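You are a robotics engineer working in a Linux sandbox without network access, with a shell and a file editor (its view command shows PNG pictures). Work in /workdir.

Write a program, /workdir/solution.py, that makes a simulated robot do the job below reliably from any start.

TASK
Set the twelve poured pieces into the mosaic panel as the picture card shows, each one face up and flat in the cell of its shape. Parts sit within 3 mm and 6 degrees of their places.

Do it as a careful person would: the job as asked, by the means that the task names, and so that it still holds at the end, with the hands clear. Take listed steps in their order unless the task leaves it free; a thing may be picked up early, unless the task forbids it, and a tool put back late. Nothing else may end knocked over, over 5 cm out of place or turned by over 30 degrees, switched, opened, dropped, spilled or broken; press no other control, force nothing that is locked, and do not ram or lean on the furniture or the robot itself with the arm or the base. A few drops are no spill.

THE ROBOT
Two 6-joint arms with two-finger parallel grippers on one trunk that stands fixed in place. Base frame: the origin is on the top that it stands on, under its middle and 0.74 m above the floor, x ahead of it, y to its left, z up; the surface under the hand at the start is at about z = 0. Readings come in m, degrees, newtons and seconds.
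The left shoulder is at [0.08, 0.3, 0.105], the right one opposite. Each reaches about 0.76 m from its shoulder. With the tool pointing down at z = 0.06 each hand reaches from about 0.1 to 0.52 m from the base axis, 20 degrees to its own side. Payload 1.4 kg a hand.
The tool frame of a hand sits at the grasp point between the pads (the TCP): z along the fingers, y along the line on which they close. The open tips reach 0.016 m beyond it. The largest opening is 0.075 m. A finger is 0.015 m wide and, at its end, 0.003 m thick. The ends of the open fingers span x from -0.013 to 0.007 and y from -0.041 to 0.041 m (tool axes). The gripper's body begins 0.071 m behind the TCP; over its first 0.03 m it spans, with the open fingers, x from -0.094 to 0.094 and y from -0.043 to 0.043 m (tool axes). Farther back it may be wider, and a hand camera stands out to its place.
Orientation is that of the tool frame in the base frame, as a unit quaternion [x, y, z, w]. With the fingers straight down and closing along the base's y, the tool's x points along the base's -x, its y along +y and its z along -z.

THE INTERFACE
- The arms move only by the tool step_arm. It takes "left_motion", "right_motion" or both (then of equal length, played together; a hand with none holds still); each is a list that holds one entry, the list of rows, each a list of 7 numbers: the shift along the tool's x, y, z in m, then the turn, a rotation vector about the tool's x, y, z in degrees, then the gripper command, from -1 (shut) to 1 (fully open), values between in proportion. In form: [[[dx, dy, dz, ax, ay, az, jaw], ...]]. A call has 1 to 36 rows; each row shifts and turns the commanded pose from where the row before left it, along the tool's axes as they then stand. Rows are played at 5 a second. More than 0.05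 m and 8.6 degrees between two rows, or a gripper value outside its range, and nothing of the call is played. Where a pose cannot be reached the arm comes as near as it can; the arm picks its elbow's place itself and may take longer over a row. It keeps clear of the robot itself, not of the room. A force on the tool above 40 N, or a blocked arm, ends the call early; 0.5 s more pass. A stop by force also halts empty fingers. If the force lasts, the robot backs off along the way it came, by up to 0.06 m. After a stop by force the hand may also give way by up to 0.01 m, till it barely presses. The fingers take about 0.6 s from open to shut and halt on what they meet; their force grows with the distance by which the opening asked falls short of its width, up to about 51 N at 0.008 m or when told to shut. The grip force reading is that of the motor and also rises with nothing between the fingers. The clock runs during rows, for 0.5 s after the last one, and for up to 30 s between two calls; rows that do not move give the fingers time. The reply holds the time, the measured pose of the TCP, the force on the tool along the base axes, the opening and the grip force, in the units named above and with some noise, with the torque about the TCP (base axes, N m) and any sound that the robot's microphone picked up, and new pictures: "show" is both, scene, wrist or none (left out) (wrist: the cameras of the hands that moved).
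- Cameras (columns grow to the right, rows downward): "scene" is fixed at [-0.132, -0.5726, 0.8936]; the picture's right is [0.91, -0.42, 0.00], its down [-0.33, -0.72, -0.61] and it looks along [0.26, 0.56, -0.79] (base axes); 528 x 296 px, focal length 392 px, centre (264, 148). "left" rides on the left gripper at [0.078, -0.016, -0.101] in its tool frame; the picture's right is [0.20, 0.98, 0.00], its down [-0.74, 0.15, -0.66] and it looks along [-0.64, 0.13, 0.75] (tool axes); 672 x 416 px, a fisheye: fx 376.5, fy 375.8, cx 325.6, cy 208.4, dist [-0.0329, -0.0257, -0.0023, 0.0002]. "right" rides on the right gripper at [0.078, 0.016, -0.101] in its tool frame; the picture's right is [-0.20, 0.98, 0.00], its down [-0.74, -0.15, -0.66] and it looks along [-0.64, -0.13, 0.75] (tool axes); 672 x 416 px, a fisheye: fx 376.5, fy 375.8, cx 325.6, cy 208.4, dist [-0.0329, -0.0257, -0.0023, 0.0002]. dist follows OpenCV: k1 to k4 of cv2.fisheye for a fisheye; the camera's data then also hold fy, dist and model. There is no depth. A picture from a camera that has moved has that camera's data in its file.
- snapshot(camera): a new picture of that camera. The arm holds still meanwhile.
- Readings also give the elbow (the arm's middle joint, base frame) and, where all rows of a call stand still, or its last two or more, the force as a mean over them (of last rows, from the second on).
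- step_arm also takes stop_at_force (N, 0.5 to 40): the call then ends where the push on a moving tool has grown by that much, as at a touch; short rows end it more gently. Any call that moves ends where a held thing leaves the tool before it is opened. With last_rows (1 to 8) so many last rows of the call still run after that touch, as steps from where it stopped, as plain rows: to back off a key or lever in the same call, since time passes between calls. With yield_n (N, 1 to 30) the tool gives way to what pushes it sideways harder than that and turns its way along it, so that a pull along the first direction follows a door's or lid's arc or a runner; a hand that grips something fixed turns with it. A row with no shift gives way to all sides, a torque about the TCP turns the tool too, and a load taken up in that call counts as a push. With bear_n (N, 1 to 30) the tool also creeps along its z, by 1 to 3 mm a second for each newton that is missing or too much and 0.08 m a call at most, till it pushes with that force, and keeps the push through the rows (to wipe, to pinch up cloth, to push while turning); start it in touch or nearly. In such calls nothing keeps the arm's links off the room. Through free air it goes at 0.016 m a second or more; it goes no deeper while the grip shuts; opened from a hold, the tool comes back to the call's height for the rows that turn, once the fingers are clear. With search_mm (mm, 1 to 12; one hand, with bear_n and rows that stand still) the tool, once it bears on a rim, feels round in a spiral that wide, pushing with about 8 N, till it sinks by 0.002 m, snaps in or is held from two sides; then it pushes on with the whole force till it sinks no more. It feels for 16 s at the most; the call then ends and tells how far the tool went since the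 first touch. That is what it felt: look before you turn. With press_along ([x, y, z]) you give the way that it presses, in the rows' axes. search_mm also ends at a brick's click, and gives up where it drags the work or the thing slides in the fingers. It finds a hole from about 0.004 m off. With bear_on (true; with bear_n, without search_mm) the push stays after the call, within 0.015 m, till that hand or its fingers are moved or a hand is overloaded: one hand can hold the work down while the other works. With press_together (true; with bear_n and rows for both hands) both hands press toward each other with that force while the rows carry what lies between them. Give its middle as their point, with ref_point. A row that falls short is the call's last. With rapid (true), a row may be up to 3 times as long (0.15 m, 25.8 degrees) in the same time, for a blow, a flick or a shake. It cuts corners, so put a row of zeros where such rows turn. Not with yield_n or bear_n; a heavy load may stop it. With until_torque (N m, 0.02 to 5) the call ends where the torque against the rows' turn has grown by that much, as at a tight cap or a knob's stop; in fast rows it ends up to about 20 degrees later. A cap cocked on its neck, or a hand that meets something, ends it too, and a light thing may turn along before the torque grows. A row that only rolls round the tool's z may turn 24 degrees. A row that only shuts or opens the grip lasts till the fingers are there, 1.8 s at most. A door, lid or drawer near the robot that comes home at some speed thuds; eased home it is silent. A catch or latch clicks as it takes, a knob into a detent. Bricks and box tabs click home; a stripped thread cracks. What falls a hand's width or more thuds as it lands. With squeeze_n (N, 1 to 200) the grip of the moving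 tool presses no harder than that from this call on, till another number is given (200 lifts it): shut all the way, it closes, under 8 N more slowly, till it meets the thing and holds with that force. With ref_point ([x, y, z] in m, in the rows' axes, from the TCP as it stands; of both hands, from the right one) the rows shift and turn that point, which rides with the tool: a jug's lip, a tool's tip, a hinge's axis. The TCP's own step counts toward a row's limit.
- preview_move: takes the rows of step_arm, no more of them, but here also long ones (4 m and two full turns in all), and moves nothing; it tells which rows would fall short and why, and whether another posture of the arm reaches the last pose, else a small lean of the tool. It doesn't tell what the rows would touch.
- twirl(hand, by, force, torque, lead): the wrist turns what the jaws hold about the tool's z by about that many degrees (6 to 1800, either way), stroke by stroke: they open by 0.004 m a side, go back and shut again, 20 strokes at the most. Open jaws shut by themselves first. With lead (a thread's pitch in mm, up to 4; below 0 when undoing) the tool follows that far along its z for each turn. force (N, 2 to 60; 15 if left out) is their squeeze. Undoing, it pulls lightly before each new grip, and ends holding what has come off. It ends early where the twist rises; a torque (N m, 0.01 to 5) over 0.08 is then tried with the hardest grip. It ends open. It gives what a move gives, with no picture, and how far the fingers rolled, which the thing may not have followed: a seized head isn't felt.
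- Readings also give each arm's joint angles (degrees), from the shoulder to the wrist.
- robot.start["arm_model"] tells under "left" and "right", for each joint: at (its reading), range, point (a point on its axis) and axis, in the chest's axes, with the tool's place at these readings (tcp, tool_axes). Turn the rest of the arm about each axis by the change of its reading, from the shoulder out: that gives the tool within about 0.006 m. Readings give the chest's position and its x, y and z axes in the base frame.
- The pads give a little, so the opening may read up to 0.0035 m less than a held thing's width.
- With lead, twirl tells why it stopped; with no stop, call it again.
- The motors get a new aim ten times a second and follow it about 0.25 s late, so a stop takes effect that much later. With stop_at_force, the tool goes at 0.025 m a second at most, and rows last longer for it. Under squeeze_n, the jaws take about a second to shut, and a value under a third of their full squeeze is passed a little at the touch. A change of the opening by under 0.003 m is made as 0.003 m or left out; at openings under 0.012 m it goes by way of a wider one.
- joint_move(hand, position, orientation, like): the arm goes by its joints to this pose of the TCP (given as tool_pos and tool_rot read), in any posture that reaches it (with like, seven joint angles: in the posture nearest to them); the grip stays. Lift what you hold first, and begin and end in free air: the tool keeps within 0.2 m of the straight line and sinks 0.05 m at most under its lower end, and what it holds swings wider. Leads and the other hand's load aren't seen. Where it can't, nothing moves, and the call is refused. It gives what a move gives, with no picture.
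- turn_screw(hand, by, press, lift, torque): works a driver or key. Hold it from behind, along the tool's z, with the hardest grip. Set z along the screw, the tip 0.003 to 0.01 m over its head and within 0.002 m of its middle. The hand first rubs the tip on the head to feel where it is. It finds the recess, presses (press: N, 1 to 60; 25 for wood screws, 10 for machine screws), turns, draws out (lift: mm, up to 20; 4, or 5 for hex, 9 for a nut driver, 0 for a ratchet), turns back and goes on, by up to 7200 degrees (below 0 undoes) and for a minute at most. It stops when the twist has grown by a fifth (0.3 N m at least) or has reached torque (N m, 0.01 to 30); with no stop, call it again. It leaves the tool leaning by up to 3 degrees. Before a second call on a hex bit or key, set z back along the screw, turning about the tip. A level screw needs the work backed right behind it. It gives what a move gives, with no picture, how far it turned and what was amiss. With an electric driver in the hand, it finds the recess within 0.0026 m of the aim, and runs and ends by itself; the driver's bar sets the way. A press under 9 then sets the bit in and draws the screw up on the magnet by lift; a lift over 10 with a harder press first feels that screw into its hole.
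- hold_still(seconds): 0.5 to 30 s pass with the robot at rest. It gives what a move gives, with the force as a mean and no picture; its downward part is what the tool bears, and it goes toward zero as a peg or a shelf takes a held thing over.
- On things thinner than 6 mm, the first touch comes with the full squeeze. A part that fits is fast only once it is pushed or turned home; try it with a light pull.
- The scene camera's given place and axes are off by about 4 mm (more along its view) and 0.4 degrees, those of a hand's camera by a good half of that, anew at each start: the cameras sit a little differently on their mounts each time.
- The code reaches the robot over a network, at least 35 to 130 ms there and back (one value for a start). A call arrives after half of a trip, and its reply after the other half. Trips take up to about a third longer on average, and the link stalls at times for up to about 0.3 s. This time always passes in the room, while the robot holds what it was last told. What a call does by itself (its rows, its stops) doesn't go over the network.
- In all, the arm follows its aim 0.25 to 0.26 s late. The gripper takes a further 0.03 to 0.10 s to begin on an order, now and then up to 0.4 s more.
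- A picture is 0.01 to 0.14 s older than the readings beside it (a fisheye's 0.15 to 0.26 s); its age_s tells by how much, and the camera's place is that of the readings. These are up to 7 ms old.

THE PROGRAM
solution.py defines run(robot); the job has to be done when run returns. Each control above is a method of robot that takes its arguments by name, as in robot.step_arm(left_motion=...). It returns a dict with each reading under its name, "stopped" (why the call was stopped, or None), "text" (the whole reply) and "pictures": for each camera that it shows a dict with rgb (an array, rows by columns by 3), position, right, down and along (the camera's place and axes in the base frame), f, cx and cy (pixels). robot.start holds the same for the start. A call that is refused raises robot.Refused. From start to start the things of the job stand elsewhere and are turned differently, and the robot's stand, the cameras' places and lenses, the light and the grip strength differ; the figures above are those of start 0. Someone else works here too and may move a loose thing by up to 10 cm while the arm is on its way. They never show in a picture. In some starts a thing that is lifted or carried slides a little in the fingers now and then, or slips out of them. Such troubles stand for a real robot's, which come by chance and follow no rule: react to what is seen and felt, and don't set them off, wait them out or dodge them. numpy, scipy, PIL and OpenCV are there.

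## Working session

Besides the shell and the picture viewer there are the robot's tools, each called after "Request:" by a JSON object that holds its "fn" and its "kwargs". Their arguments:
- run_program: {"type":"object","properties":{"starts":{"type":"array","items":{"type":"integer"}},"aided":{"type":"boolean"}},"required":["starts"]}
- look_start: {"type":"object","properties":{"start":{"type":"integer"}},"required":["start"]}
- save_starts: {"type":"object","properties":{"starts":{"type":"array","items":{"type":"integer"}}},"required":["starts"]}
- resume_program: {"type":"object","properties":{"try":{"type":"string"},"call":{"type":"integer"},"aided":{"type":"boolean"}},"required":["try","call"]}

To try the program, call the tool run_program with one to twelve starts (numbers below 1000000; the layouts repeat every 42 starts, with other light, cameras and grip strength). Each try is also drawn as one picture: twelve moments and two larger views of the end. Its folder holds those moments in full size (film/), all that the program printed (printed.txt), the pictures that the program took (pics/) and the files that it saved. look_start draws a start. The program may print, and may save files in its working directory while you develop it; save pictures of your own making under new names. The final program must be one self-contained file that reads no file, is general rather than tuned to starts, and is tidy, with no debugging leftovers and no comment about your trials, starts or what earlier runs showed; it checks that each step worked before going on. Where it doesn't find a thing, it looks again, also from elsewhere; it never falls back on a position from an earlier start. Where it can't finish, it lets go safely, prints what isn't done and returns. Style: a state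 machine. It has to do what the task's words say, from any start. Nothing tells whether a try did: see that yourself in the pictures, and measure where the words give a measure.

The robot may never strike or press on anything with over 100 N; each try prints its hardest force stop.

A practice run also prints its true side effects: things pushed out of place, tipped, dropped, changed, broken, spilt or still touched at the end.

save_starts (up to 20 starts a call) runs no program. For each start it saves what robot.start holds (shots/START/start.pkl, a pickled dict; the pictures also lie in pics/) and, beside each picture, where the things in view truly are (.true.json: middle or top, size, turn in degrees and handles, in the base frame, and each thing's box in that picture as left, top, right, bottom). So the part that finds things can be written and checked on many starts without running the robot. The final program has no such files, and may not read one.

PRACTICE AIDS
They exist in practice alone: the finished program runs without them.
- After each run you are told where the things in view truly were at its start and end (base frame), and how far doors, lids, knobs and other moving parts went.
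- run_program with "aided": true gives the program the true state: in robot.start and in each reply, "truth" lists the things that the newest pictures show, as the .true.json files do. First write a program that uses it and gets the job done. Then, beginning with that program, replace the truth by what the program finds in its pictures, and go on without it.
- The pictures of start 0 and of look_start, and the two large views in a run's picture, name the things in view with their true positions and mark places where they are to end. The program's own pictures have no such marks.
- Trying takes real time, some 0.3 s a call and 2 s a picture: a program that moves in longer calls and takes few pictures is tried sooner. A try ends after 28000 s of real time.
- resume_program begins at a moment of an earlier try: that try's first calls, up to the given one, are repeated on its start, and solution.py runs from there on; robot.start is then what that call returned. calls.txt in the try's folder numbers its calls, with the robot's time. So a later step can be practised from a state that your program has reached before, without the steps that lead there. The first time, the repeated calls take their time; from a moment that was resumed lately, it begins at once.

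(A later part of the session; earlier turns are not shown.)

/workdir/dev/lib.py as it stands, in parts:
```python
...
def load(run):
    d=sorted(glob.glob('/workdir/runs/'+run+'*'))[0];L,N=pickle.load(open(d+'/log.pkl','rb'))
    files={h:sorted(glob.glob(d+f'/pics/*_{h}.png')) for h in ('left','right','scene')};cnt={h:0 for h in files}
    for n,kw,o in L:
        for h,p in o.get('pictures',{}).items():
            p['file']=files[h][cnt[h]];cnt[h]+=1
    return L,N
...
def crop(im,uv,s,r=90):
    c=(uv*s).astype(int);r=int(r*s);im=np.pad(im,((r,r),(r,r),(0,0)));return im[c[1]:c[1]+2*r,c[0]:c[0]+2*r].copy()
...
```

View /workdir/runs/025_start222/film.png

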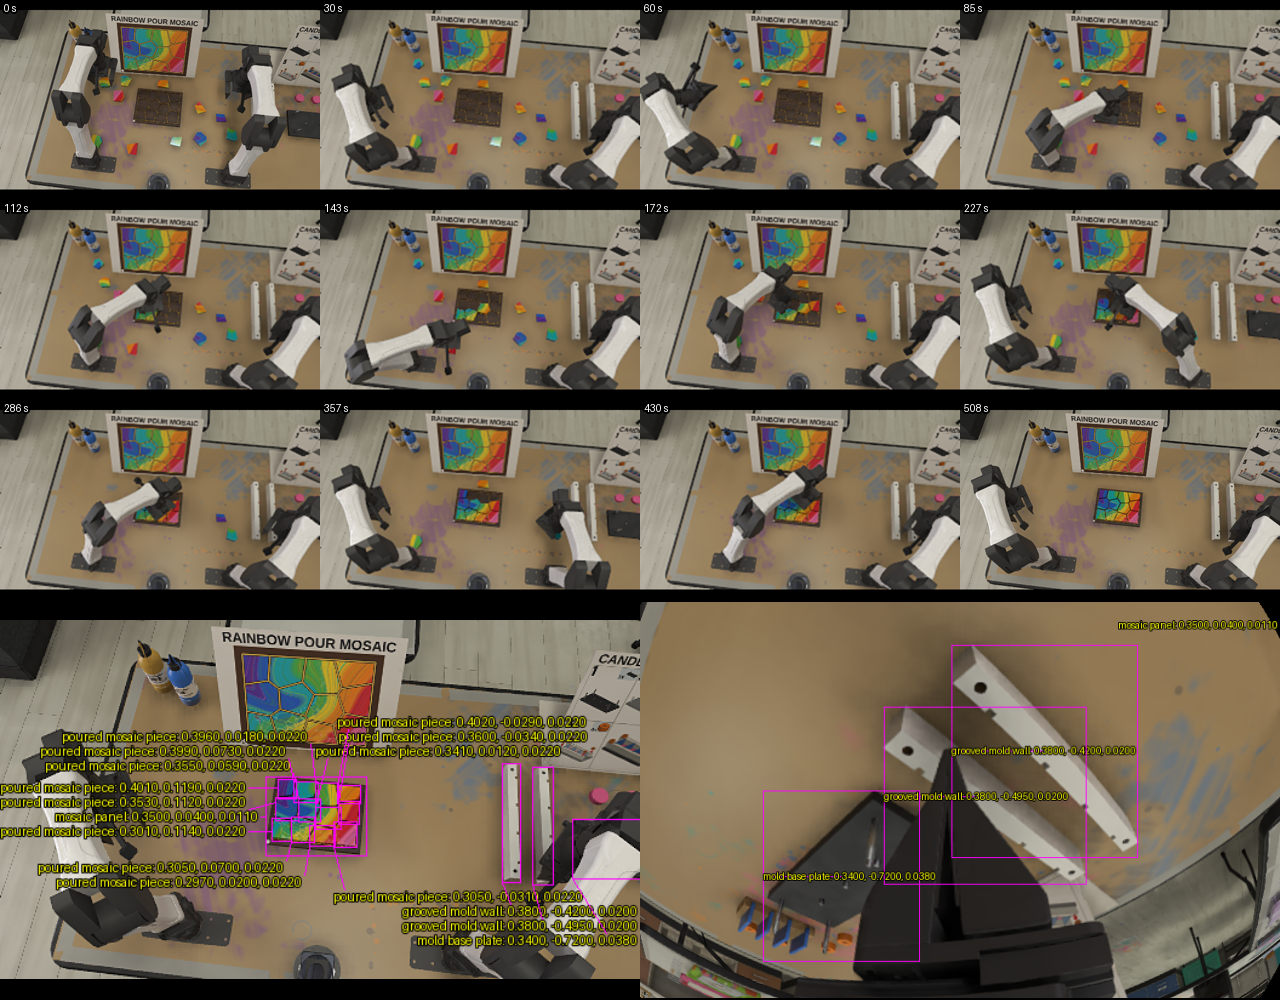

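```bash
cd /workdir; ls runs/025_start222 runs/025_start222/film; ls runs/025_start222/pics | tail -8; python - <<'EOF'
from PIL import Image
import glob
print(Image.open(sorted(glob.glob('/workdir/runs/025_start222/film/*.png'))[-1]).size)
EOF
sed -n '/^class Job/,$p' solution.py | head -520
```

```text
runs/025_start222:
calls.txt
film
film.png
pics
printed.txt
solution.py

runs/025_start222/film:
00_0s.png
01_30s.png
02_60s.png
03_85s.png
04_112s.png
05_143s.png
06_172s.png
07_227s.png
08_286s.png
09_357s.png
10_430s.png
11_508s.png
236_right.json
236_right.png
237_right.json
237_right.png
238_right.json
238_right.png
239_right.json
239_right.png
(640, 400)
class Job:
    """The state machine: each state does one step, checks it and returns the next state."""

    def __init__(self, robot):
        self.robot = robot
        self.arms = {side: Arm(robot, hand) for hand, side in SIDES.items()}
        self.arm = self.arms[1]
        self.world = World()
        self.belief = self.world.belief
        self.planner = Planner(self.world)
        self.newest_views = {side: View(arm) for side, arm in self.arms.items()}
        self.uncalibrated = dict(self.newest_views)
        self.round_trip = [(side, joints) for side in (-1, 1) for joints in OUTLOOKS]
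        self.survey_views = []
        self.plan = self.piece = None
        self.counts, self.tries, self.searches = (collections.Counter() for _ in range(3))

    def run(self):
        state = self.begin
        while state:
            self.counts[state] += 1
            try:
                state = state()
            except (Interrupted, self.robot.Refused):
                state = self.after_mishap(state)
        undone = sorted(PIECES - self.world.confirmed)
        if undone:
            print(f"Not done: pieces {undone} are not seen flat in their cells.")
        else:
            print("All twelve pieces are set.")

    def after_mishap(self, state):
        if self.counts[self.recover] < MISHAPS:
            return self.recover
        return None if state == self.give_up else self.give_up

    # ------------------------------------------------------------ moves

    def joints_at(self, tool):
        return self.belief.joints(self.arm.side, tool)

    def steer(self, tool, **pace):
        self.arm.head_for(self.joints_at(tool), **pace)

    def aimed_tool(self):
        return self.belief.tool(self.arm.side, self.arm.goal)

    def height(self, tool):
        """How high the lowest point of the fingers and their load is at a pose of the tool."""
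        load = self.world.load
        points = moved(load.in_hand, SHAPES[load.piece].solid.corners) if load else FINGER_FACE
        return moved(tool, points)[:, 2].min()

    def above(self, tool, height=None):
        """A pose raised to a height, or else so that it passes over all pieces."""
        return raised(tool, (self.world.ceiling() + 20 * MM if height is None else height) - self.height(tool))

    def lift_to(self, tool):
        """Goes slowly straight up or down to a pose, or as near as the joints allow."""
        self.arm.head_for(within_range(self.joints_at(tool)), stride=0.015)

    def rise(self):
        if self.above(self.aimed_tool())[2, 3] > self.aimed_tool()[2, 3] + 8 * MM:
            self.lift_to(self.above(self.aimed_tool()))

    def travel(self, joints):
        self.rise()
        gap = self.arm.opening if self.world.load else self.arm.gap
        for posture in self.planner.route(self.arm.side, self.arm.goal, within_range(joints), gap):
            roomy = self.planner.clearance(self.arm.side, posture, gap) > 0.03
            self.arm.head_for(within_range(posture), stride=0.045 if roomy else 0.015)

    def travel_above(self, tool):
        self.travel(self.joints_at(self.above(tool)))

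    def look(self):
        self.arm.play()
        self.belief.arm_at(self.arm.side, self.arm.joints)
        view = self.newest_views[self.arm.side] = View(self.arm)
        return view

    def park(self):
        if np.abs(self.arm.joints - PARKED).max() > 3 * DEG:
            self.travel(PARKED)
            self.arm.play(look=False)

    def use(self, side):
        if side != self.arm.side:
            self.park()
            self.arm = self.arms[side]

    def look_from(self, side, joints, gap=0):
        self.use(side)
        self.rise()
        self.arm.gap = gap
        self.travel(joints)
        return self.look()

    def outlooks(self, places):
        """(side, posture) pairs for looking about, first those that show most round some places."""
        patch = at_height(PATCH[::4, ::4].reshape(-1, 2) * 2, 0)
        points = np.concatenate([moved(levelled(place), patch) for place in places])
        aside = (self.counts[self.search] + self.counts[self.check]) % 3 * 13 * DEG * np.eye(6)[0]
        postures = [(side, joints - np.sign(joints[0]) * aside) for side in self.arms for joints in OUTLOOKS]

        def worth(outlook):
            side, joints = outlook
            shown = self.newest_views[side].shows(moved(inverse(tool_at(side, joints)), points))
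            return shown.mean() + 0.1 * (side == self.arm.side)
        return sorted(postures, key=worth, reverse=True)

    def close_looks(self, place):
        """(side, posture, gap) for looking at a place from close by, from up to three directions."""
        options, chosen = [], []
        for side, yaw, lean in itertools.product(self.arms, YAWS[::2], np.array([0, 15, 30, 40]) * DEG):
            tool = lying(*place[:2, 3], yaw) @ pose(DOWN @ about_y(-lean)) @ shift(x=0.01, z=-0.095 / np.cos(lean))
            options.append((self.planner.rate(side, tool, OPEN) + (side != self.arm.side) + 4 * lean, side, yaw, tool))
        for cost, side, yaw, tool in sorted(options, key=lambda option: option[0]):
            if cost < np.inf and all(np.cos(yaw - other) < 0.7 for other, _ in chosen):
                chosen.append((yaw, (side, self.belief.joints(side, tool), OPEN)))
        return [stance for _, stance in chosen[:3]]

    def is_holding(self):
        return self.arm.opening > 0.02

    def let_go(self, gap):
        self.arm.gap = gap
        self.arm.wait(4)
        self.world.load = None

    def feasible(self, plan):
        """Asks the robot whether it would follow a plan, with some play round both ends."""
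        self.use(plan.side)
        self.rise()
        goal = self.world.seat(plan.piece) if plan.spot is None else plan.spot
        postures = [self.arm.goal]
        for tool in (self.world.place(plan.piece) @ plan.grasp.tool, goal @ plan.grasp.tool):
            hover = within_range(self.joints_at(self.above(tool)))
            way = self.planner.route(plan.side, postures[-1], hover, plan.grasp.gap)
            postures += way[::-1][::len(way) // 11 + 1][::-1]
            out = at_height(unit(tool[:2, 3] - arm_base(plan.side)[:2]), 0) * 7 * MM
            plays = (shift(*-out) @ self.above(tool), shift(*-out) @ tool, shift(*out / 2) @ raised(tool, -3 * MM))
            postures += [self.joints_at(play) for play in plays] + [hover]
        self.arm.gap = plan.grasp.gap
        return self.arm.can_follow(postures[1:])

    def best_plan(self):
        """Pieces that lie askew or stand come first; slower ways are weighed only where the quick ones are poor."""
        def weighed(plans):
            return [plan._replace(cost=plan.cost + 2 * (plan.side != self.arm.side)
                                  + 3 * planner.failures(plan.piece, type(plan.grasp))) for plan in plans]

        world, planner = self.world, self.planner
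        for group in (world.askew | {piece for piece in world.loose() if world.rest(piece) > FACE_DOWN}, world.loose()):
            pieces = [piece for piece in sorted(group) if self.tries[piece] < TRIES]
            plans = cheapest(plan for piece in pieces for plan in planner.nudges(piece))
            plans = plans or cheapest(plan for piece in pieces for plan in weighed(planner.transfers(piece)))
            for ways, poor in ((planner.relocations, 7), (planner.drags, 19)):
                for piece in pieces if not plans or plans[0].cost > poor else []:
                    plans = cheapest(plans + weighed(ways(piece)))
                    if plans and plans[0].cost < poor + 7:
                        break
            if plans:
                return plans[0]
        return None

    # ------------------------------------------------------------ states

    def begin(self):
        for arm in self.arms.values():
            arm.jump(HOME)
        return self.survey

    def survey(self):
        """Calibrates both cameras and maps the table."""
        while self.round_trip:
            side, joints = self.round_trip.pop(0)
            if side in self.uncalibrated and calibrate([self.uncalibrated[side], self.look_from(side, joints, OPEN)]):
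                del self.uncalibrated[side]
            self.survey_views.append(self.look_from(side, joints))
        views, self.survey_views = self.survey_views, None
        self.world.take_in(views)
        self.world.find_obstacles(views)
        return self.choose

    def search(self):
        """Looks for what is missing: closely where a piece went astray or, later, round there; then from above."""
        world = self.world
        for piece in sorted(world.fallen):
            turn_no = self.searches[piece]
            place = levelled(world.place(piece)) @ lying(0, 0, turn_no * 90 * DEG) @ shift(x=0.09 * (turn_no > 0))
            views = []
            for stance in self.close_looks(place):
                if piece in world.fallen:
                    views.append(self.look_from(*stance))
                    world.take_in(views[-1:])
            if piece in world.fallen and views and PANEL not in world.missing():
                world.find_fallen(views, piece, place[:2, 3])
        if any(self.searches[thing] % 2 == 0 for thing in world.missing()):
            for stance in self.outlooks([world.place(thing) for thing in world.missing()]):
                if world.missing():
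                    world.take_in([self.look_from(*stance)])
        self.searches.update(world.missing())
        return self.choose

    def choose(self):
        """Picks the next piece and the way to move it."""
        world = self.world
        if self.counts[self.choose] > CHOICES:
            return self.finish
        self.searches = collections.Counter({thing: self.searches[thing] for thing in world.missing()})
        least_sought = min(self.searches.values(), default=SEARCHES)
        if least_sought == 0:
            return self.search
        self.plan = None if PANEL in world.missing() else self.best_plan()
        if self.plan is None:
            return self.search if least_sought < SEARCHES else self.finish if PANEL in world.missing() else self.check
        self.piece = self.plan.piece
        self.planner.bar(self.plan)
        return self.reach if self.feasible(self.plan) else self.choose

    def reach(self):
        """Hovers over the piece and makes sure of its place."""
        self.tries[self.piece] += 1
        expected = self.world.place(self.piece)
        self.travel_above(expected @ self.plan.grasp.tool)
        view = self.look()
        self.belief.loosen(self.piece, 2 * MM)
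        if self.piece not in self.world.take_in([view]):
            return self.miss_piece()
        if self.piece in self.world.seated or apart(expected, self.world.place(self.piece), 0.018, 10 * DEG):
            return self.choose
        if isinstance(self.plan.grasp, Grasp):
            return self.grip
        return self.nudge if self.plan.spot is None else self.slide

    def miss_piece(self):
        self.world.lose(self.piece, self.world.place(self.piece))
        return self.choose

    def sight_piece(self):
        self.belief.loosen(self.piece, 0.5 * MM)
        return self.world.track(self.look(), self.piece)

    def grip(self):
        """Lowers the fingers round the piece, shuts them and lifts it."""
        world, grasp = self.world, self.plan.grasp
        self.steer(raised(world.place(self.piece) @ grasp.tool, 8 * MM), stride=0.02)
        for _ in range(5):
            self.steer(world.place(self.piece) @ grasp.tool, rows=2)
            if not self.sight_piece():
                return self.choose
            error = step_between(world.place(self.piece) @ grasp.tool, world.tool(self.arm))
            sunk = self.height(world.place(self.piece) @ grasp.tool) - self.height(world.tool(self.arm))
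            if abs(error[0]) < 1.8 * MM and abs(error[1]) < 4 * MM and -0.8 * MM < sunk < 1.2 * MM:
                break
            if sunk < -3 * MM:
                self.steer(raised(world.place(self.piece) @ grasp.tool, 8 * MM), rows=2)
        if sunk < -3 * MM or length(error[:2]) > 7 * MM:
            return self.recover
        origin = world.place(self.piece)
        seen = world.to_tool(self.arm) @ origin
        world.forget(self.piece)
        world.load = Load(self.piece, shift(y=inverse(grasp.tool)[1, 3] - seen[1, 3]) @ seen, origin)
        self.arm.gap = 0
        self.arm.wait(3)
        self.rise()
        view = self.look()
        if not self.is_holding():
            return self.recover
        if not world.load.measure(view) and self.plan.spot is None:
            return self.put_back
        return self.carry if self.plan.spot is None else self.lay_down

    def over_cell(self, height):
        """The tool's pose that holds the piece level over its cell, its underside at a height."""
        return raised(self.world.seat(self.piece), height - FLOOR) @ inverse(self.world.load.in_hand)

    def sight_cell(self):
        """Looks at the held piece and the panel; gives the state to go to if something is amiss."""
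        world = self.world
        view = self.look()
        if not self.is_holding():
            return self.recover
        if not world.load.follow(view):
            return self.put_back
        self.belief.loosen(PANEL, 0.3 * MM)
        if not world.track(view, PANEL) and not (world.find_panel([view]) and world.track(view, PANEL)):
            world.forget(PANEL)
            return self.put_back
        slid = step_between(inverse(self.plan.grasp.tool), world.load.in_hand)
        if length(slid[3:5]) > 12 * DEG or slid[2] > 5 * MM or slack(self.joints_at(self.over_cell(FLOOR))) < 0:
            return self.put_back
        return None

    def held_place(self):
        return inverse(self.world.place(PANEL)) @ self.world.tool(self.arm) @ self.world.load.in_hand

    def carry(self):
        """Brings the piece over its cell."""
        for _ in range(3):
            self.travel_above(self.over_cell(FLOOR))
            amiss = self.sight_cell()
            if amiss or SHAPES[self.piece].misfit(self.held_place())[0] < 0.015:
                return amiss or self.insert
        return self.put_back

    def insert(self):
        """Lines the piece up just over the ribs, and lets it in once it is seen to clear them."""
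        shape = SHAPES[self.piece]
        for attempt in range(16):
            tips = moved(self.over_cell(0), FINGER_FACE)[:, 2].min()
            low = max(RIB_TOP + 1.5 * MM, FLOOR + THICKNESS + 1.5 * MM - tips)
            off = shape.misfit(self.held_place())[0] > 3.5 * MM or attempt == 0
            self.steer(self.over_cell(FLOOR + THICKNESS + 5 * MM if off else low), rows=2, stride=6 * MM)
            amiss = self.sight_cell()
            if amiss:
                return amiss
            sideways, height = shape.misfit(self.held_place())
            if sideways < (0.6 + 0.05 * attempt) * MM and height < low - FLOOR + 3 * MM:
                place = raised(self.held_place(), -4 * MM)
                self.let_go(self.arm.opening + 6.5 * MM)
                self.rise()
                self.world.put(self.piece, self.world.place(PANEL) @ place)
                return self.inspect
        return self.recover

    def nudge(self):
        """Pushes the piece off the rib on which it has caught, with the shut fingertips."""
        world, touch = self.world, self.plan.grasp
        for height in (10 * MM, 0):
            self.steer(raised(self.planner.stroke(self.piece, touch)[0], height), stride=0.02, rows=2)
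            self.belief.loosen(PANEL, 0.3 * MM)
            if not world.track(self.look(), PANEL):
                return self.choose
        first, last = self.planner.stroke(self.piece, touch)
        for tool in (first, last, last, first):
            self.steer(tool, stride=4 * MM, rows=2)
        self.arm.play(look=False, free=False)
        self.belief.loosen(PANEL, 2 * MM)
        self.travel_above(world.seat(self.piece) @ touch.tool)
        return self.inspect

    def slide(self):
        """Presses the shut fingertips on the piece and slides it to its spot."""
        world, touch = self.world, self.plan.grasp
        self.steer(raised(world.place(self.piece) @ touch.tool, 8 * MM), stride=0.02)
        if not self.sight_piece():
            return self.choose
        place = world.place(self.piece)
        way = shift(*(self.plan.spot - place)[:2, 3])
        self.steer(raised(place @ touch.tool, -PRESS), rows=4)
        self.steer(raised(way @ place @ touch.tool, -PRESS), stride=6 * MM, rows=4)
        world.put(self.piece, way @ place, 0.008)
        self.arm.play(look=False, free=False)
        self.rise()
        return self.inspect

    def inspect(self):
        """Sees how the piece lies that was just let go."""
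        view = self.look()
        self.belief.loosen(PANEL, 0.5 * MM)
        seen = self.world.take_in([view])
        self.world.confirmed.clear()
        return self.choose if self.piece in seen else self.miss_piece()

    def put_back(self):
        """Gives up the way that was planned for the held piece, and finds it a place on the table."""
        load = self.world.load
        load.setbacks += 1
        if load.setbacks == 1 and self.world.lies_on_table(self.piece, load.origin):
            plans = [self.plan._replace(spot=load.origin)]
        else:
            plans = self.planner.lay_downs(self.piece, [self.plan], self.world.tool(self.arm))
        if not plans or load.setbacks > 4:
            return self.set_down
        self.plan = plans[0]
        return self.lay_down

    def lay_down(self):
        """Lays the held piece on the table."""
        world, tool = self.world, self.plan.spot @ self.plan.grasp.tool
        self.travel_above(tool)
        view = self.look()
        if not self.is_holding():
            return self.recover
        world.load.follow(view)
        world.take_in([view])
        if not self.planner.is_vacant(self.piece, self.plan.spot):
            return self.put_back
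        self.steer(self.above(tool, 6 * MM), stride=0.015)
        self.arm.play(look=False)
        self.steer(self.above(tool, -1 * MM), rows=3)
        world.put(self.piece, tool @ world.load.in_hand, 0.004)
        self.let_go(self.plan.grasp.gap)
        self.rise()
        return self.inspect

    def set_down(self):
        """Lowers the held piece onto whatever is under it, and lets go."""
        tool = self.aimed_tool()
        place = tool @ self.world.load.in_hand
        self.lift_to(self.above(tool, self.world.heights(moved(place, SHAPES[self.piece].solid.corners)).max()))
        self.let_go(self.plan.grasp.gap)
        self.world.lose(self.piece, place)
        self.rise()
        self.arm.play(look=False, free=False)
        return self.choose

    def recover(self):
        """After a mishap: rises clear, takes stock of what is held, and goes on from there."""
        world, arm = self.world, self.arm
        arm.rows, arm.goal = [], arm.joints
        self.belief.arm_at(arm.side, arm.joints)
        if world.load and not self.is_holding():
            back = (world.tool(self.newest_views[arm.side]) - world.tool(arm))[:2, 3]
            world.lose(self.piece, shift(*unit(back) * min(0.06, length(back))) @ world.tool(arm) @ world.load.in_hand)
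            world.load = None
        with contextlib.suppress(Interrupted):
            self.lift_to(self.above(self.aimed_tool(), max(self.height(self.aimed_tool()), world.ceiling()) + 20 * MM))
            arm.play(look=False, free=False)
        with contextlib.suppress(self.robot.Refused):
            arm.jump(arm.joints)
        if self.survey_views is not None:
            return self.survey
        if world.load:
            return self.put_back
        arm.gap = OPEN if world.fallen else arm.gap
        world.take_in([self.look()])
        return self.choose

    def check(self):
        """Looks at the whole panel once more; a piece that doesn't show seated is sought anew."""
        world = self.world
        for stance in self.outlooks([world.place(PANEL)])[:4]:
            if world.seated <= world.confirmed:
                break
            view = self.look_from(*stance)
            if PANEL in world.take_in([view]):
                for piece in world.seated - world.confirmed:
                    world.confirm(view, piece)
        doubtful = world.located() - world.confirmed
        if not doubtful or self.counts[self.check] >= CHECKS:
            return self.finish
        for piece in doubtful:
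            world.lose(piece, world.place(piece))
            self.planner.barred.pop(piece, None)
        return self.choose

    def give_up(self):
        """Lets go of what is held and gets clear."""
        self.arm.rows, self.arm.goal = [], self.arm.joints
        if self.world.load:
            self.set_down()
        self.finish()

    def finish(self):
        self.park()


def run(robot):
    Job(robot).run()
```

```bash
cd /workdir; cat runs/025_start222/pics/236_right.json; echo; cat > dev/ends.py <<'EOF'
"""ends.py BATCH: the last moment of each try of a batch, cropped round the card and panel."""
import glob, sys
from PIL import Image, ImageDraw
runs = sorted(glob.glob(f"/workdir/runs/{sys.argv[1]}_start*"))
sheet = Image.new("RGB", (4 * 450, ((len(runs) + 3) // 4) * 480))
for k, run in enumerate(runs):
    im = Image.open(sorted(glob.glob(run + "/film/*.png"))[-1]).convert("RGB").crop((200, 30, 440, 286)).resize((450, 480), Image.LANCZOS)
    ImageDraw.Draw(im).text((4, 4), run.split("start")[1], fill=(255, 255, 0))
    sheet.paste(im, (k % 4 * 450, k // 4 * 480))
sheet.save("/tmp/ends.png")
EOF
python dev/ends.py 025; cmp solution.py runs/025_start222/solution.py && echo same; cp solution.py /tmp/solution_025.py
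```

```text
{"position": [0.322, -0.0447, 0.1361], "right": [-0.0672, 0.9977, 0.0127], "down": [0.6531, 0.0344, 0.7565], "along": [0.7543, 0.0591, -0.6539], "f": 376.5, "cx": 325.6, "cy": 208.4, "fy": 375.8, "dist": [-0.0329, -0.0257, -0.0023, 0.0002], "model": "fisheye", "age_s": 0.203}
same
```

View /tmp/ends.png

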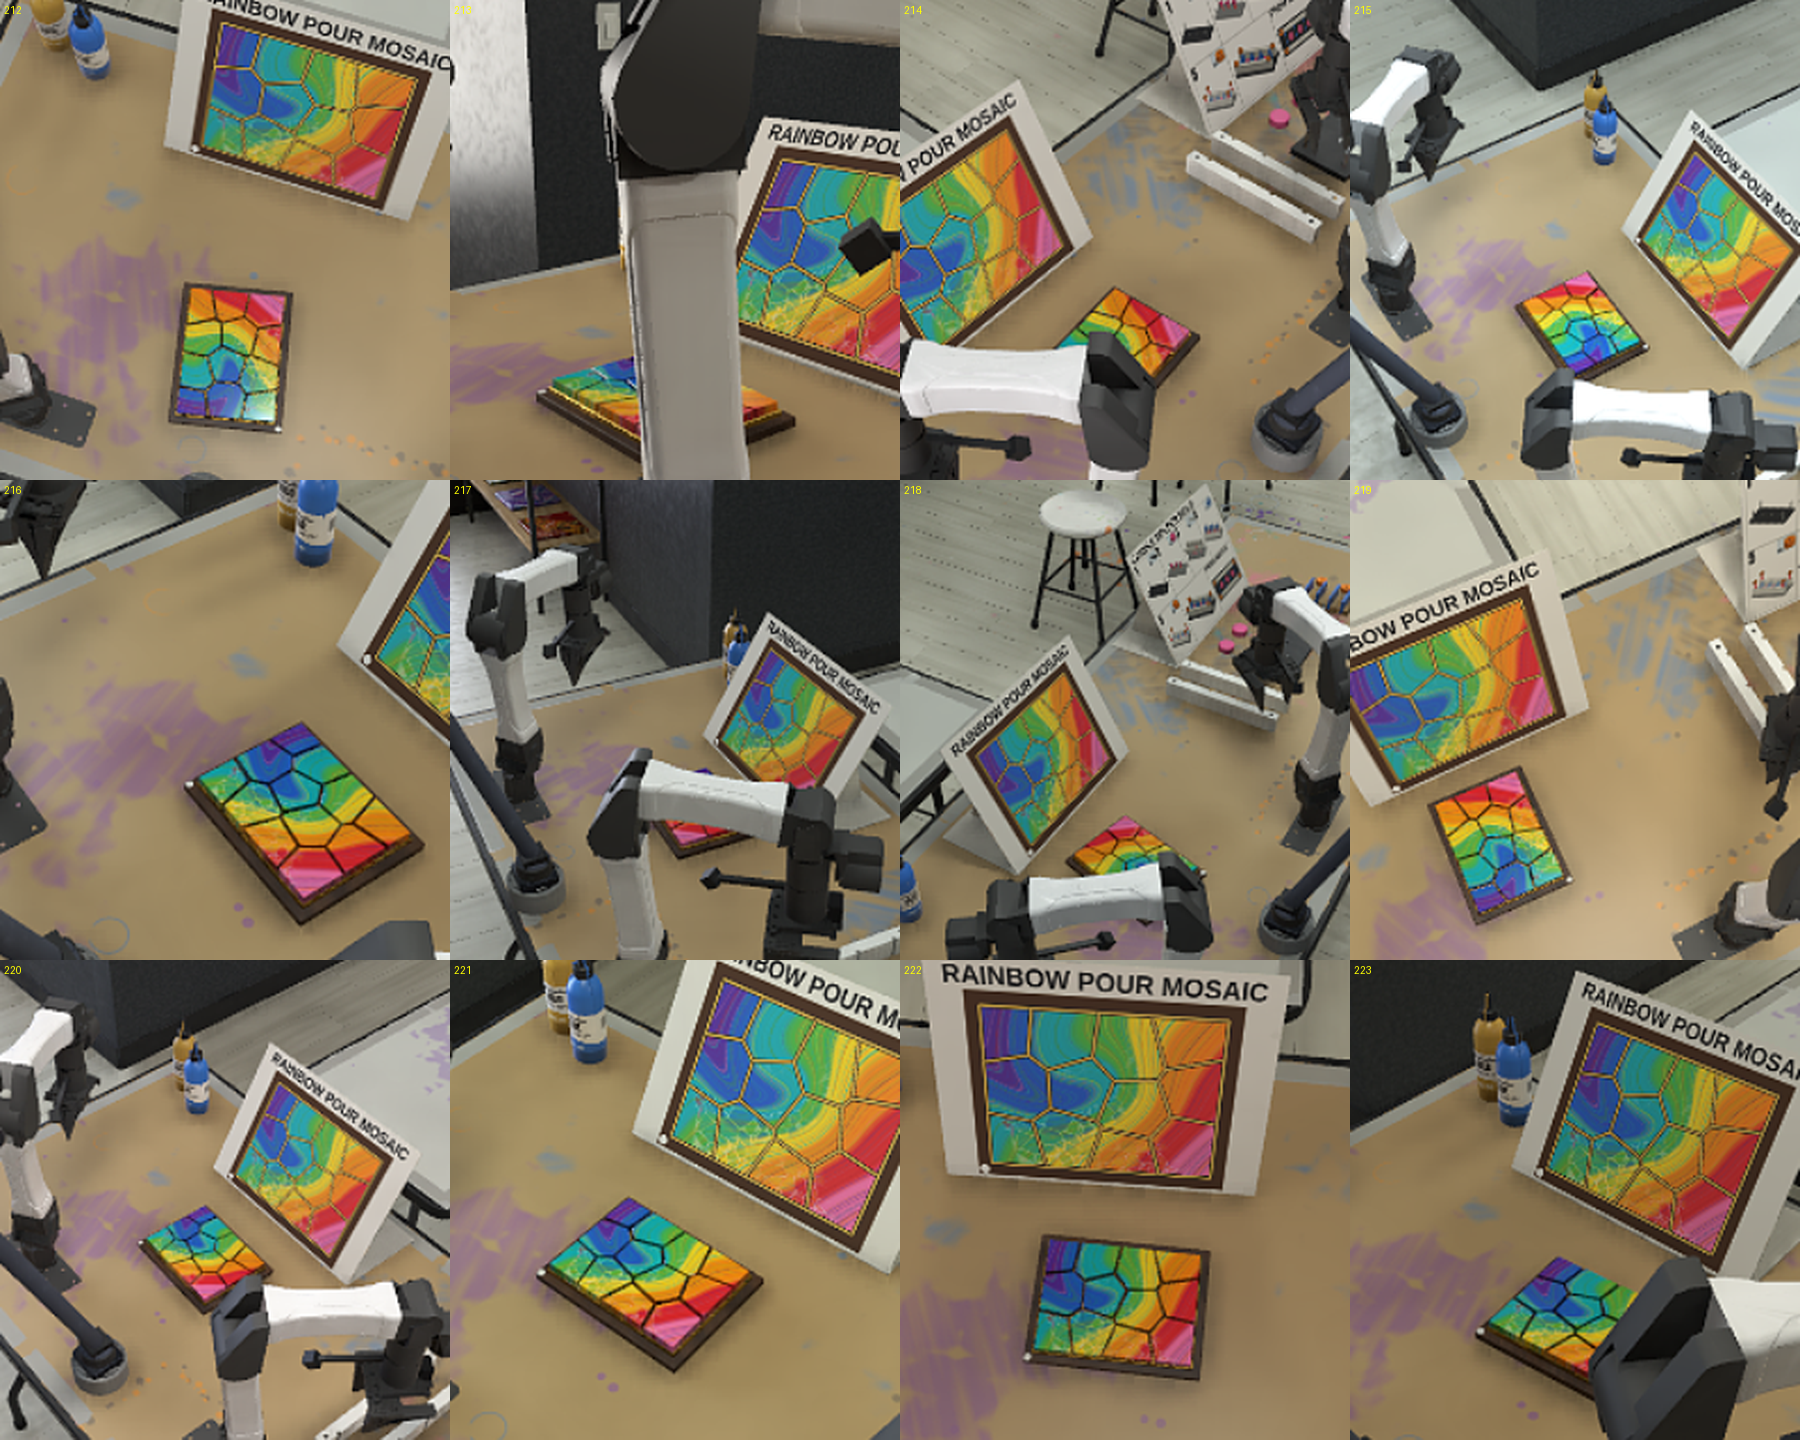

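```bash
cd /workdir; for s in $(seq 212 223); do echo "$s: $(grep joint_move runs/025_start$s/calls.txt | tail -n +3 | tr '\n' ';')"; done
cat > dev/lastlooks.py <<'EOF'
"""lastlooks.py BATCH: the last hand-camera picture of each try that was taken from high up."""
import glob, json, sys
from PIL import Image, ImageDraw
runs = sorted(glob.glob(f"/workdir/runs/{sys.argv[1]}_start*"))
sheet = Image.new("RGB", (3 * 672, ((len(runs) + 2) // 3) * 416))
for k, run in enumerate(runs):
    name = sorted(p for p in glob.glob(run + "/pics/*.png") if "scene" not in p)[-1]
    im = Image.open(name).convert("RGB")
    ImageDraw.Draw(im).text((4, 4), run.split("start")[1] + " " + name.split("/")[-1], fill=(255, 255, 0))
    sheet.paste(im, (k % 3 * 672, k // 3 * 416))
sheet.save("/tmp/last.png")
EOF
python dev/lastlooks.py 025
```

```text
212: 
213: 
214: 
215: 35 102.1 s joint_move;
216: 
217: 
218: 
219: 
220: 
221: 28 87.5 s joint_move;35 101.6 s joint_move;64 165.7 s joint_move;
222: 
223: 
```

View /tmp/last.png

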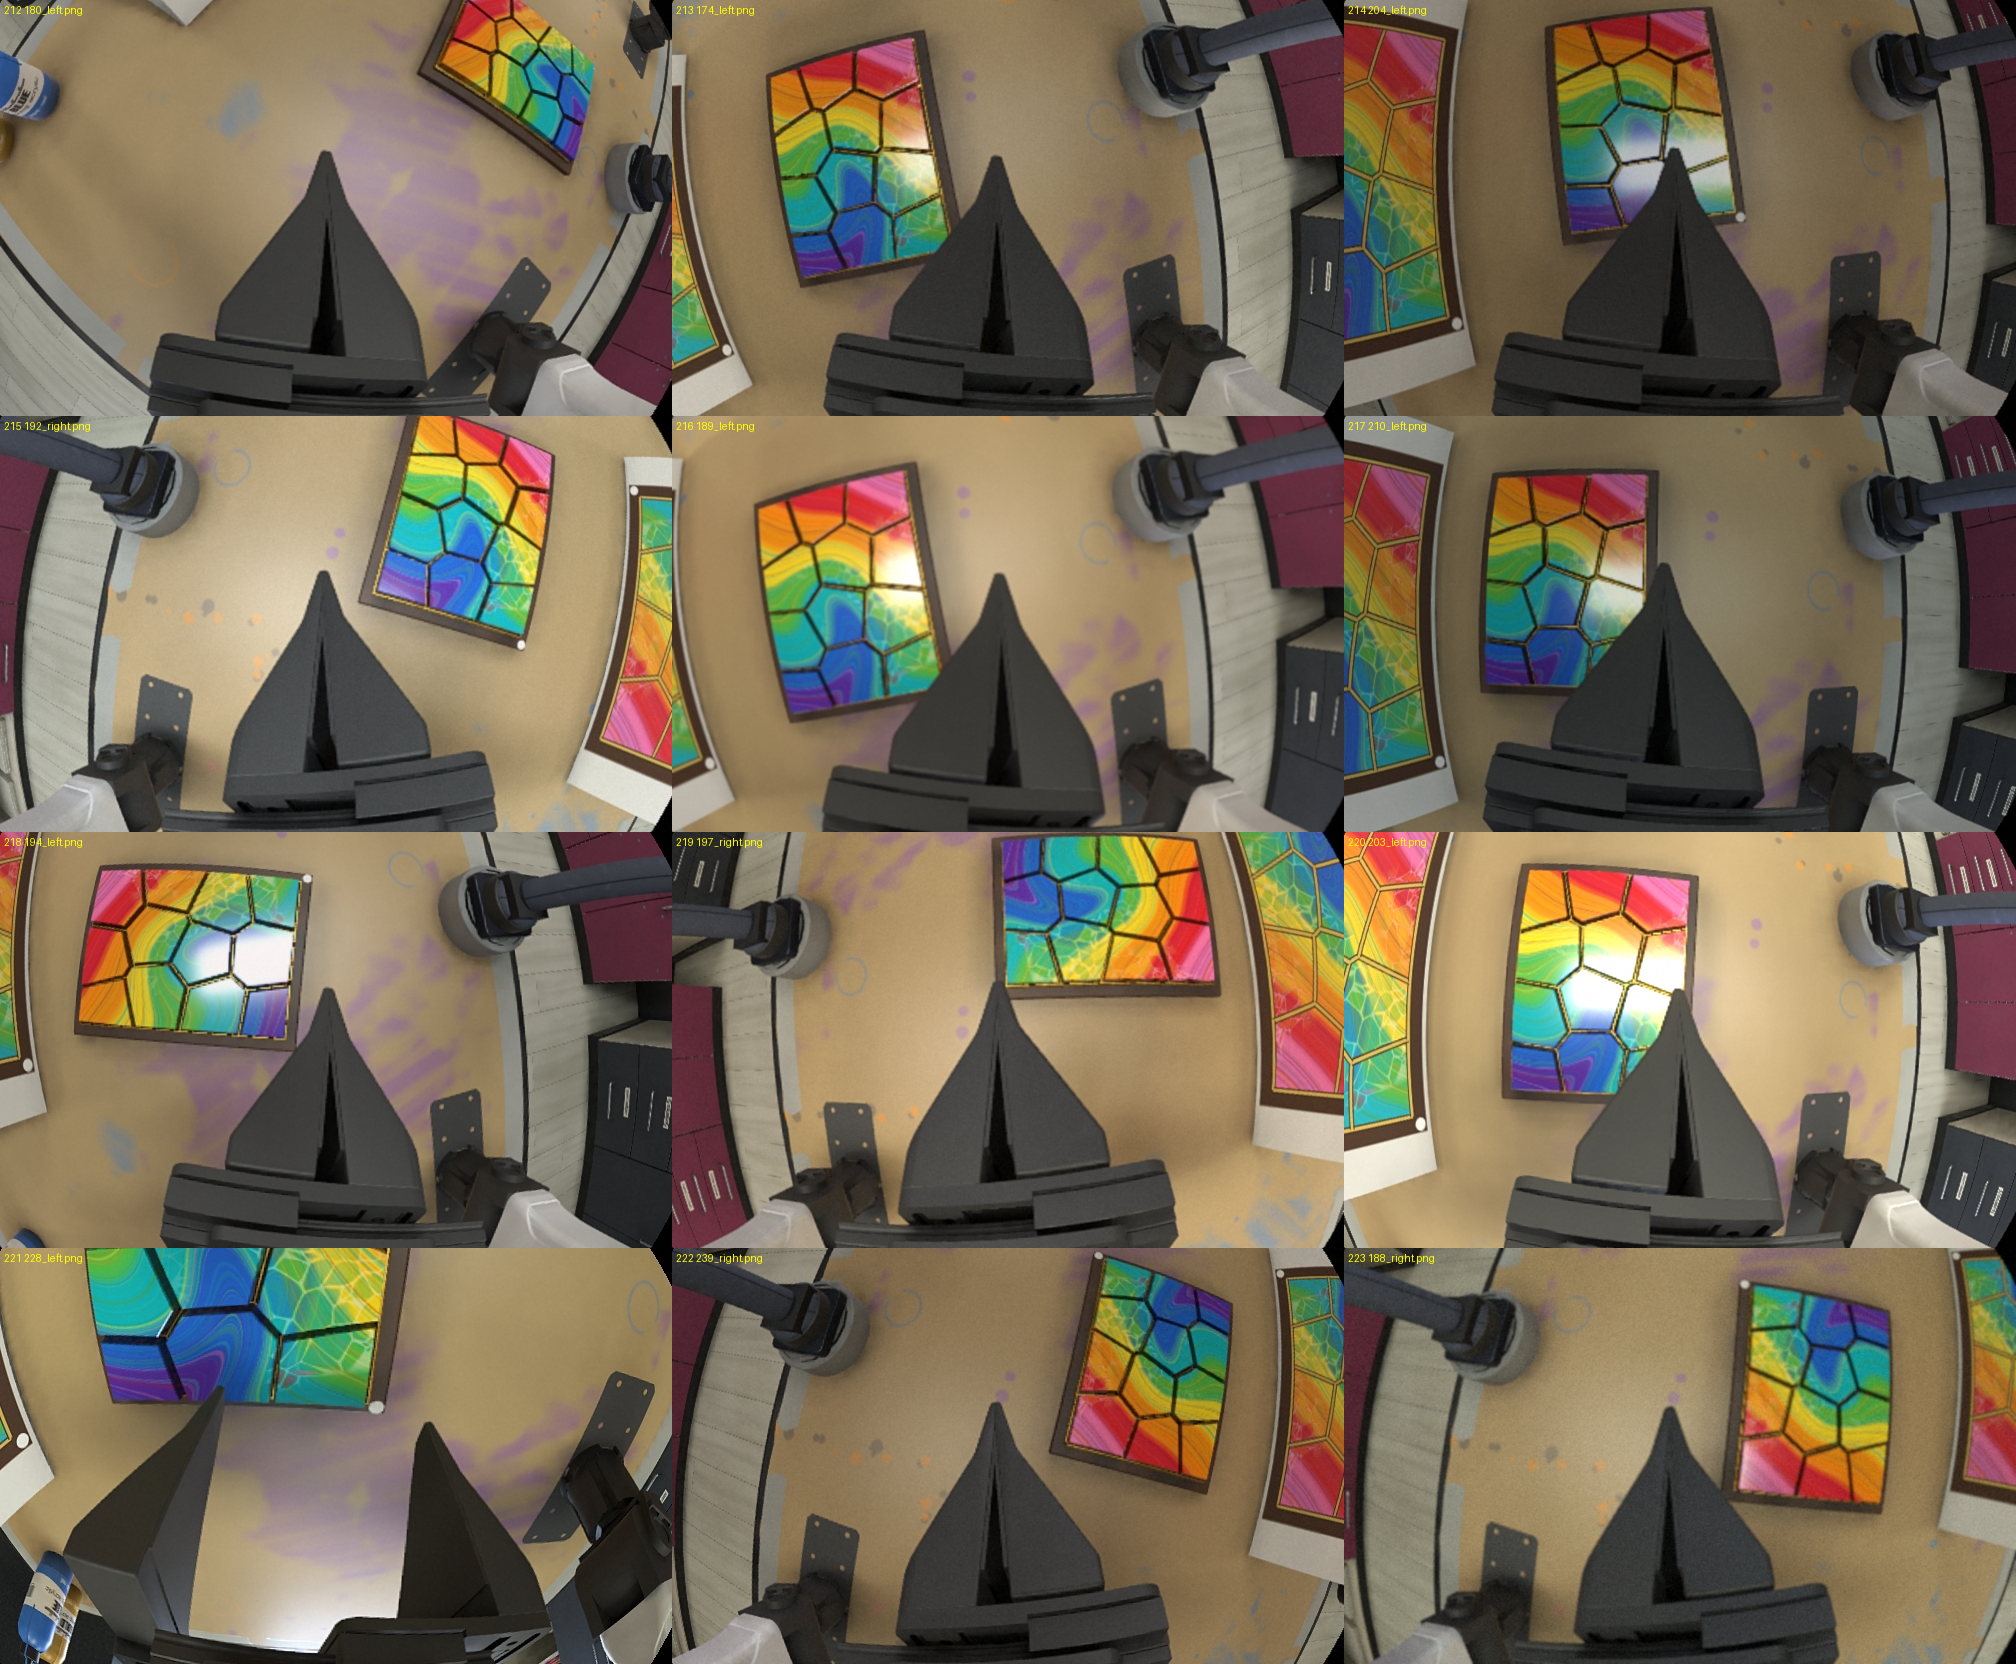

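```bash
cd /workdir; sed -n 20,40p runs/025_start221/calls.txt | tr '\n' ';'; echo; sed -n 55,68p runs/025_start221/calls.txt | tr '\n' ';'; echo; sed -n 27,40p runs/025_start215/calls.txt | tr '\n' ';'; echo; ls runs/025_start221/pics/*.png | xargs -n1 basename | head -90 | tr '\n' ' '; echo; cat dev/show.py; python - <<'EOF'
import json,glob
for s,a,b in ((221,22,85),(215,28,48)):
    for p in sorted(glob.glob(f'/workdir/runs/025_start{s}/pics/*.json')):
        n=int(p.split('/')[-1][:3])
        if a<=n<=b: print(s,p.split('/')[-1][:-5],json.load(open(p))['position'],end=' | ')
    print()
EOF
```

```text
20 69.4 s step_arm;21 72.0 s step_arm;22 74.1 s step_arm;23 76.8 s step_arm;24 80.9 s step_arm;25 82.6 s step_arm;26 84.9 s step_arm;27 86.7 s step_arm;28 87.5 s joint_move;29 89.0 s step_arm;30 90.1 s preview_move;31 94.3 s step_arm;32 96.3 s step_arm;33 99.3 s step_arm;34 100.8 s step_arm;35 101.6 s joint_move;36 103.2 s step_arm;37 105.8 s step_arm;38 106.9 s preview_move;39 112.0 s step_arm;40 114.0 s step_arm;
55 148.2 s step_arm;56 149.7 s step_arm;57 151.2 s step_arm;58 153.8 s step_arm;59 154.4 s preview_move;60 158.7 s step_arm;61 160.7 s step_arm;62 163.4 s step_arm;63 164.8 s step_arm;64 165.7 s joint_move;65 167.1 s step_arm;66 167.8 s preview_move;67 175.7 s step_arm;68 177.1 s step_arm;
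27 84.9 s step_arm;28 87.4 s step_arm;29 88.6 s preview_move;30 93.1 s step_arm;31 95.3 s step_arm;32 98.0 s step_arm;33 99.9 s step_arm;34 101.3 s step_arm;35 102.1 s joint_move;36 103.6 s step_arm;37 105.5 s step_arm;38 106.7 s preview_move;39 108.3 s step_arm;40 110.4 s step_arm;
000_left.png 000_right.png 000_scene.png 004_right.png 006_right.png 007_right.png 008_right.png 010_right.png 012_right.png 013_right.png 016_left.png 018_left.png 019_left.png 020_left.png 022_left.png 024_left.png 025_left.png 030_left.png 031_left.png 032_left.png 034_left.png 035_left.png 037_left.png 040_left.png 043_left.png 045_left.png 046_left.png 050_left.png 051_left.png 054_left.png 055_left.png 057_left.png 058_left.png 060_left.png 061_left.png 062_left.png 063_left.png 065_left.png 067_left.png 068_left.png 070_left.png 071_left.png 072_left.png 074_left.png 075_left.png 076_left.png 077_left.png 078_left.png 081_left.png 082_left.png 083_left.png 087_left.png 091_left.png 092_left.png 093_left.png 094_left.png 095_left.png 097_left.png 098_left.png 099_left.png 100_left.png 101_left.png 102_left.png 105_left.png 106_left.png 107_left.png 108_left.png 110_left.png 111_left.png 112_left.png 114_left.png 115_left.png 117_left.png 118_left.png 119_left.png 120_left.png 121_left.png 122_left.png 124_left.png 125_left.png 127_left.png 128_left.png 129_left.png 130_left.png 132_left.png 133_left.png 134_left.png 135_left.png 136_left.png 138_left.png 
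"""show.py RUN call[,call..] [cols] [scale] : pictures with the fits drawn in"""
from lib import *
run=sys.argv[1];L,N=load(run);calls=[int(c) for c in sys.argv[2].split(',')]
cols=int(sys.argv[3]) if len(sys.argv)>3 else 2;s=float(sys.argv[4]) if len(sys.argv)>4 else 1.4
ims=[]
for c in calls:
    for h,p in full(L[c][2])['pictures'].items():
        im=canvas(p,s,.8);txt=[]
        for n in N:
            if n[1]=='fit' and n[2]==c and n[3]==h:
                txt.append((n[4] if not isinstance(n[4],tuple) else (n[4][0],int(n[4][1])),round(float(n[6]),2),n[7]))
                if n[8] is not None and not (isinstance(n[4],tuple) and n[4][0]=='spot'):
                    uv=n[8].astype(float);dots(im,uv[n[9]],(0,255,0),s,1);dots(im,uv[~n[9]],(0,0,255),s,1)
        print(c,h,'open %.1f'%(L[c][2][h+'_opening']*1000),' '.join('%s:%.2f/%d'%t for t in txt))
        cv2.putText(im,str(c),(5,25),0,.8,(255,255,0),2);ims.append(im)
sheet(ims,'/tmp/a.png',cols)
221 022_left [0.2003, 0.0395, 0.3608] | 221 024_left [0.3322, 0.1872, 0.3611] | 221 025_left [0.3429, 0.3893, 0.3604] | 221 030_left [0.283, 0.4774, 0.1665] | 221 031_left [0.2803, 0.4751, 0.1262] | 221 032_left [0.2811, 0.4765, 0.1758] | 221 034_left [0.2322, 0.053, 0.1778] | 221 035_left [0.2364, 0.0552, 0.1608] | 221 037_left [0.2382, 0.0561, 0.1506] | 221 040_left [0.239, 0.0567, 0.2014] | 221 043_left [0.3084, 0.256, 0.1679] | 221 045_left [0.307, 0.2553, 0.1285] | 221 046_left [0.3072, 0.254, 0.1782] | 221 050_left [0.3063, 0.2542, 0.2013] | 221 051_left [0.2327, 0.2596, 0.2008] | 221 054_left [0.3705, 0.3492, 0.1658] | 221 055_left [0.3695, 0.3509, 0.1251] | 221 057_left [0.3703, 0.3504, 0.175] | 221 058_left [0.2708, 0.1243, 0.1804] | 221 060_left [0.269, 0.1226, 0.1664] | 221 061_left [0.269, 0.1235, 0.1541] | 221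 062_left [0.2698, 0.1231, 0.1527] | 221 063_left [0.2695, 0.1229, 0.1556] | 221 065_left [0.2686, 0.1234, 0.1738] | 221 067_left [0.0905, 0.1907, 0.1746] | 221 068_left [0.0914, 0.189, 0.1333] | 221 070_left [0.0921, 0.19, 0.183] | 221 071_left [0.3225, 0.0957, 0.1785] | 221 072_left [0.3197, 0.0947, 0.1641] | 221 074_left [0.3181, 0.0954, 0.1529] | 221 075_left [0.3203, 0.0949, 0.1509] | 221 076_left [0.3203, 0.0955, 0.1549] | 221 077_left [0.3205, 0.0943, 0.1536] | 221 078_left [0.321, 0.0935, 0.1696] | 221 081_left [0.0705, 0.4597, 0.1712] | 221 082_left [0.0702, 0.4593, 0.1311] | 221 083_left [0.068, 0.4599, 0.1818] | 
215 029_left [0.2409, 0.4041, 0.1703] | 215 030_left [0.2419, 0.4014, 0.1303] | 215 031_left [0.2429, 0.401, 0.1297] | 215 032_left [0.243, 0.4007, 0.1787] | 215 034_left [0.2878, -0.0486, 0.1728] | 215 035_left [0.2859, -0.0484, 0.1614] | 215 037_left [0.2866, -0.0489, 0.1479] | 215 038_left [0.2867, -0.0482, 0.167] | 215 041_left [0.4065, 0.358, 0.1597] | 215 042_left [0.4077, 0.356, 0.1144] | 215 044_left [0.4087, 0.3564, 0.1623] | 215 045_left [0.3282, 0.1766, 0.1753] | xargs: basename: terminated by signal 13
```

```bash
cd /workdir; python - <<'EOF'
from PIL import Image, ImageDraw
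items=[(221,n) for n in (35,37,40,45,46,50,51,55,57,82,83,87,91,92)]+[(215,n) for n in (42,44,45)]
import glob
extra=[p for p in sorted(glob.glob('/workdir/runs/025_start215/pics/*_left.png')) if 45<int(p.split('/')[-1][:3])][:3]
paths=[f'/workdir/runs/025_start{s}/pics/{n:03d}_left.png' for s,n in items]+extra
W,H=448,277
sheet=Image.new('RGB',(4*W,5*H))
for k,p in enumerate(paths):
    im=Image.open(p).convert('RGB').resize((W,H),Image.LANCZOS)
    ImageDraw.Draw(im).text((4,4),p.split('start')[1],fill=(255,255,0))
    sheet.paste(im,(k%4*W,k//4*H))
sheet.save('/tmp/a.png')
EOF
```

```text
(no output)
```

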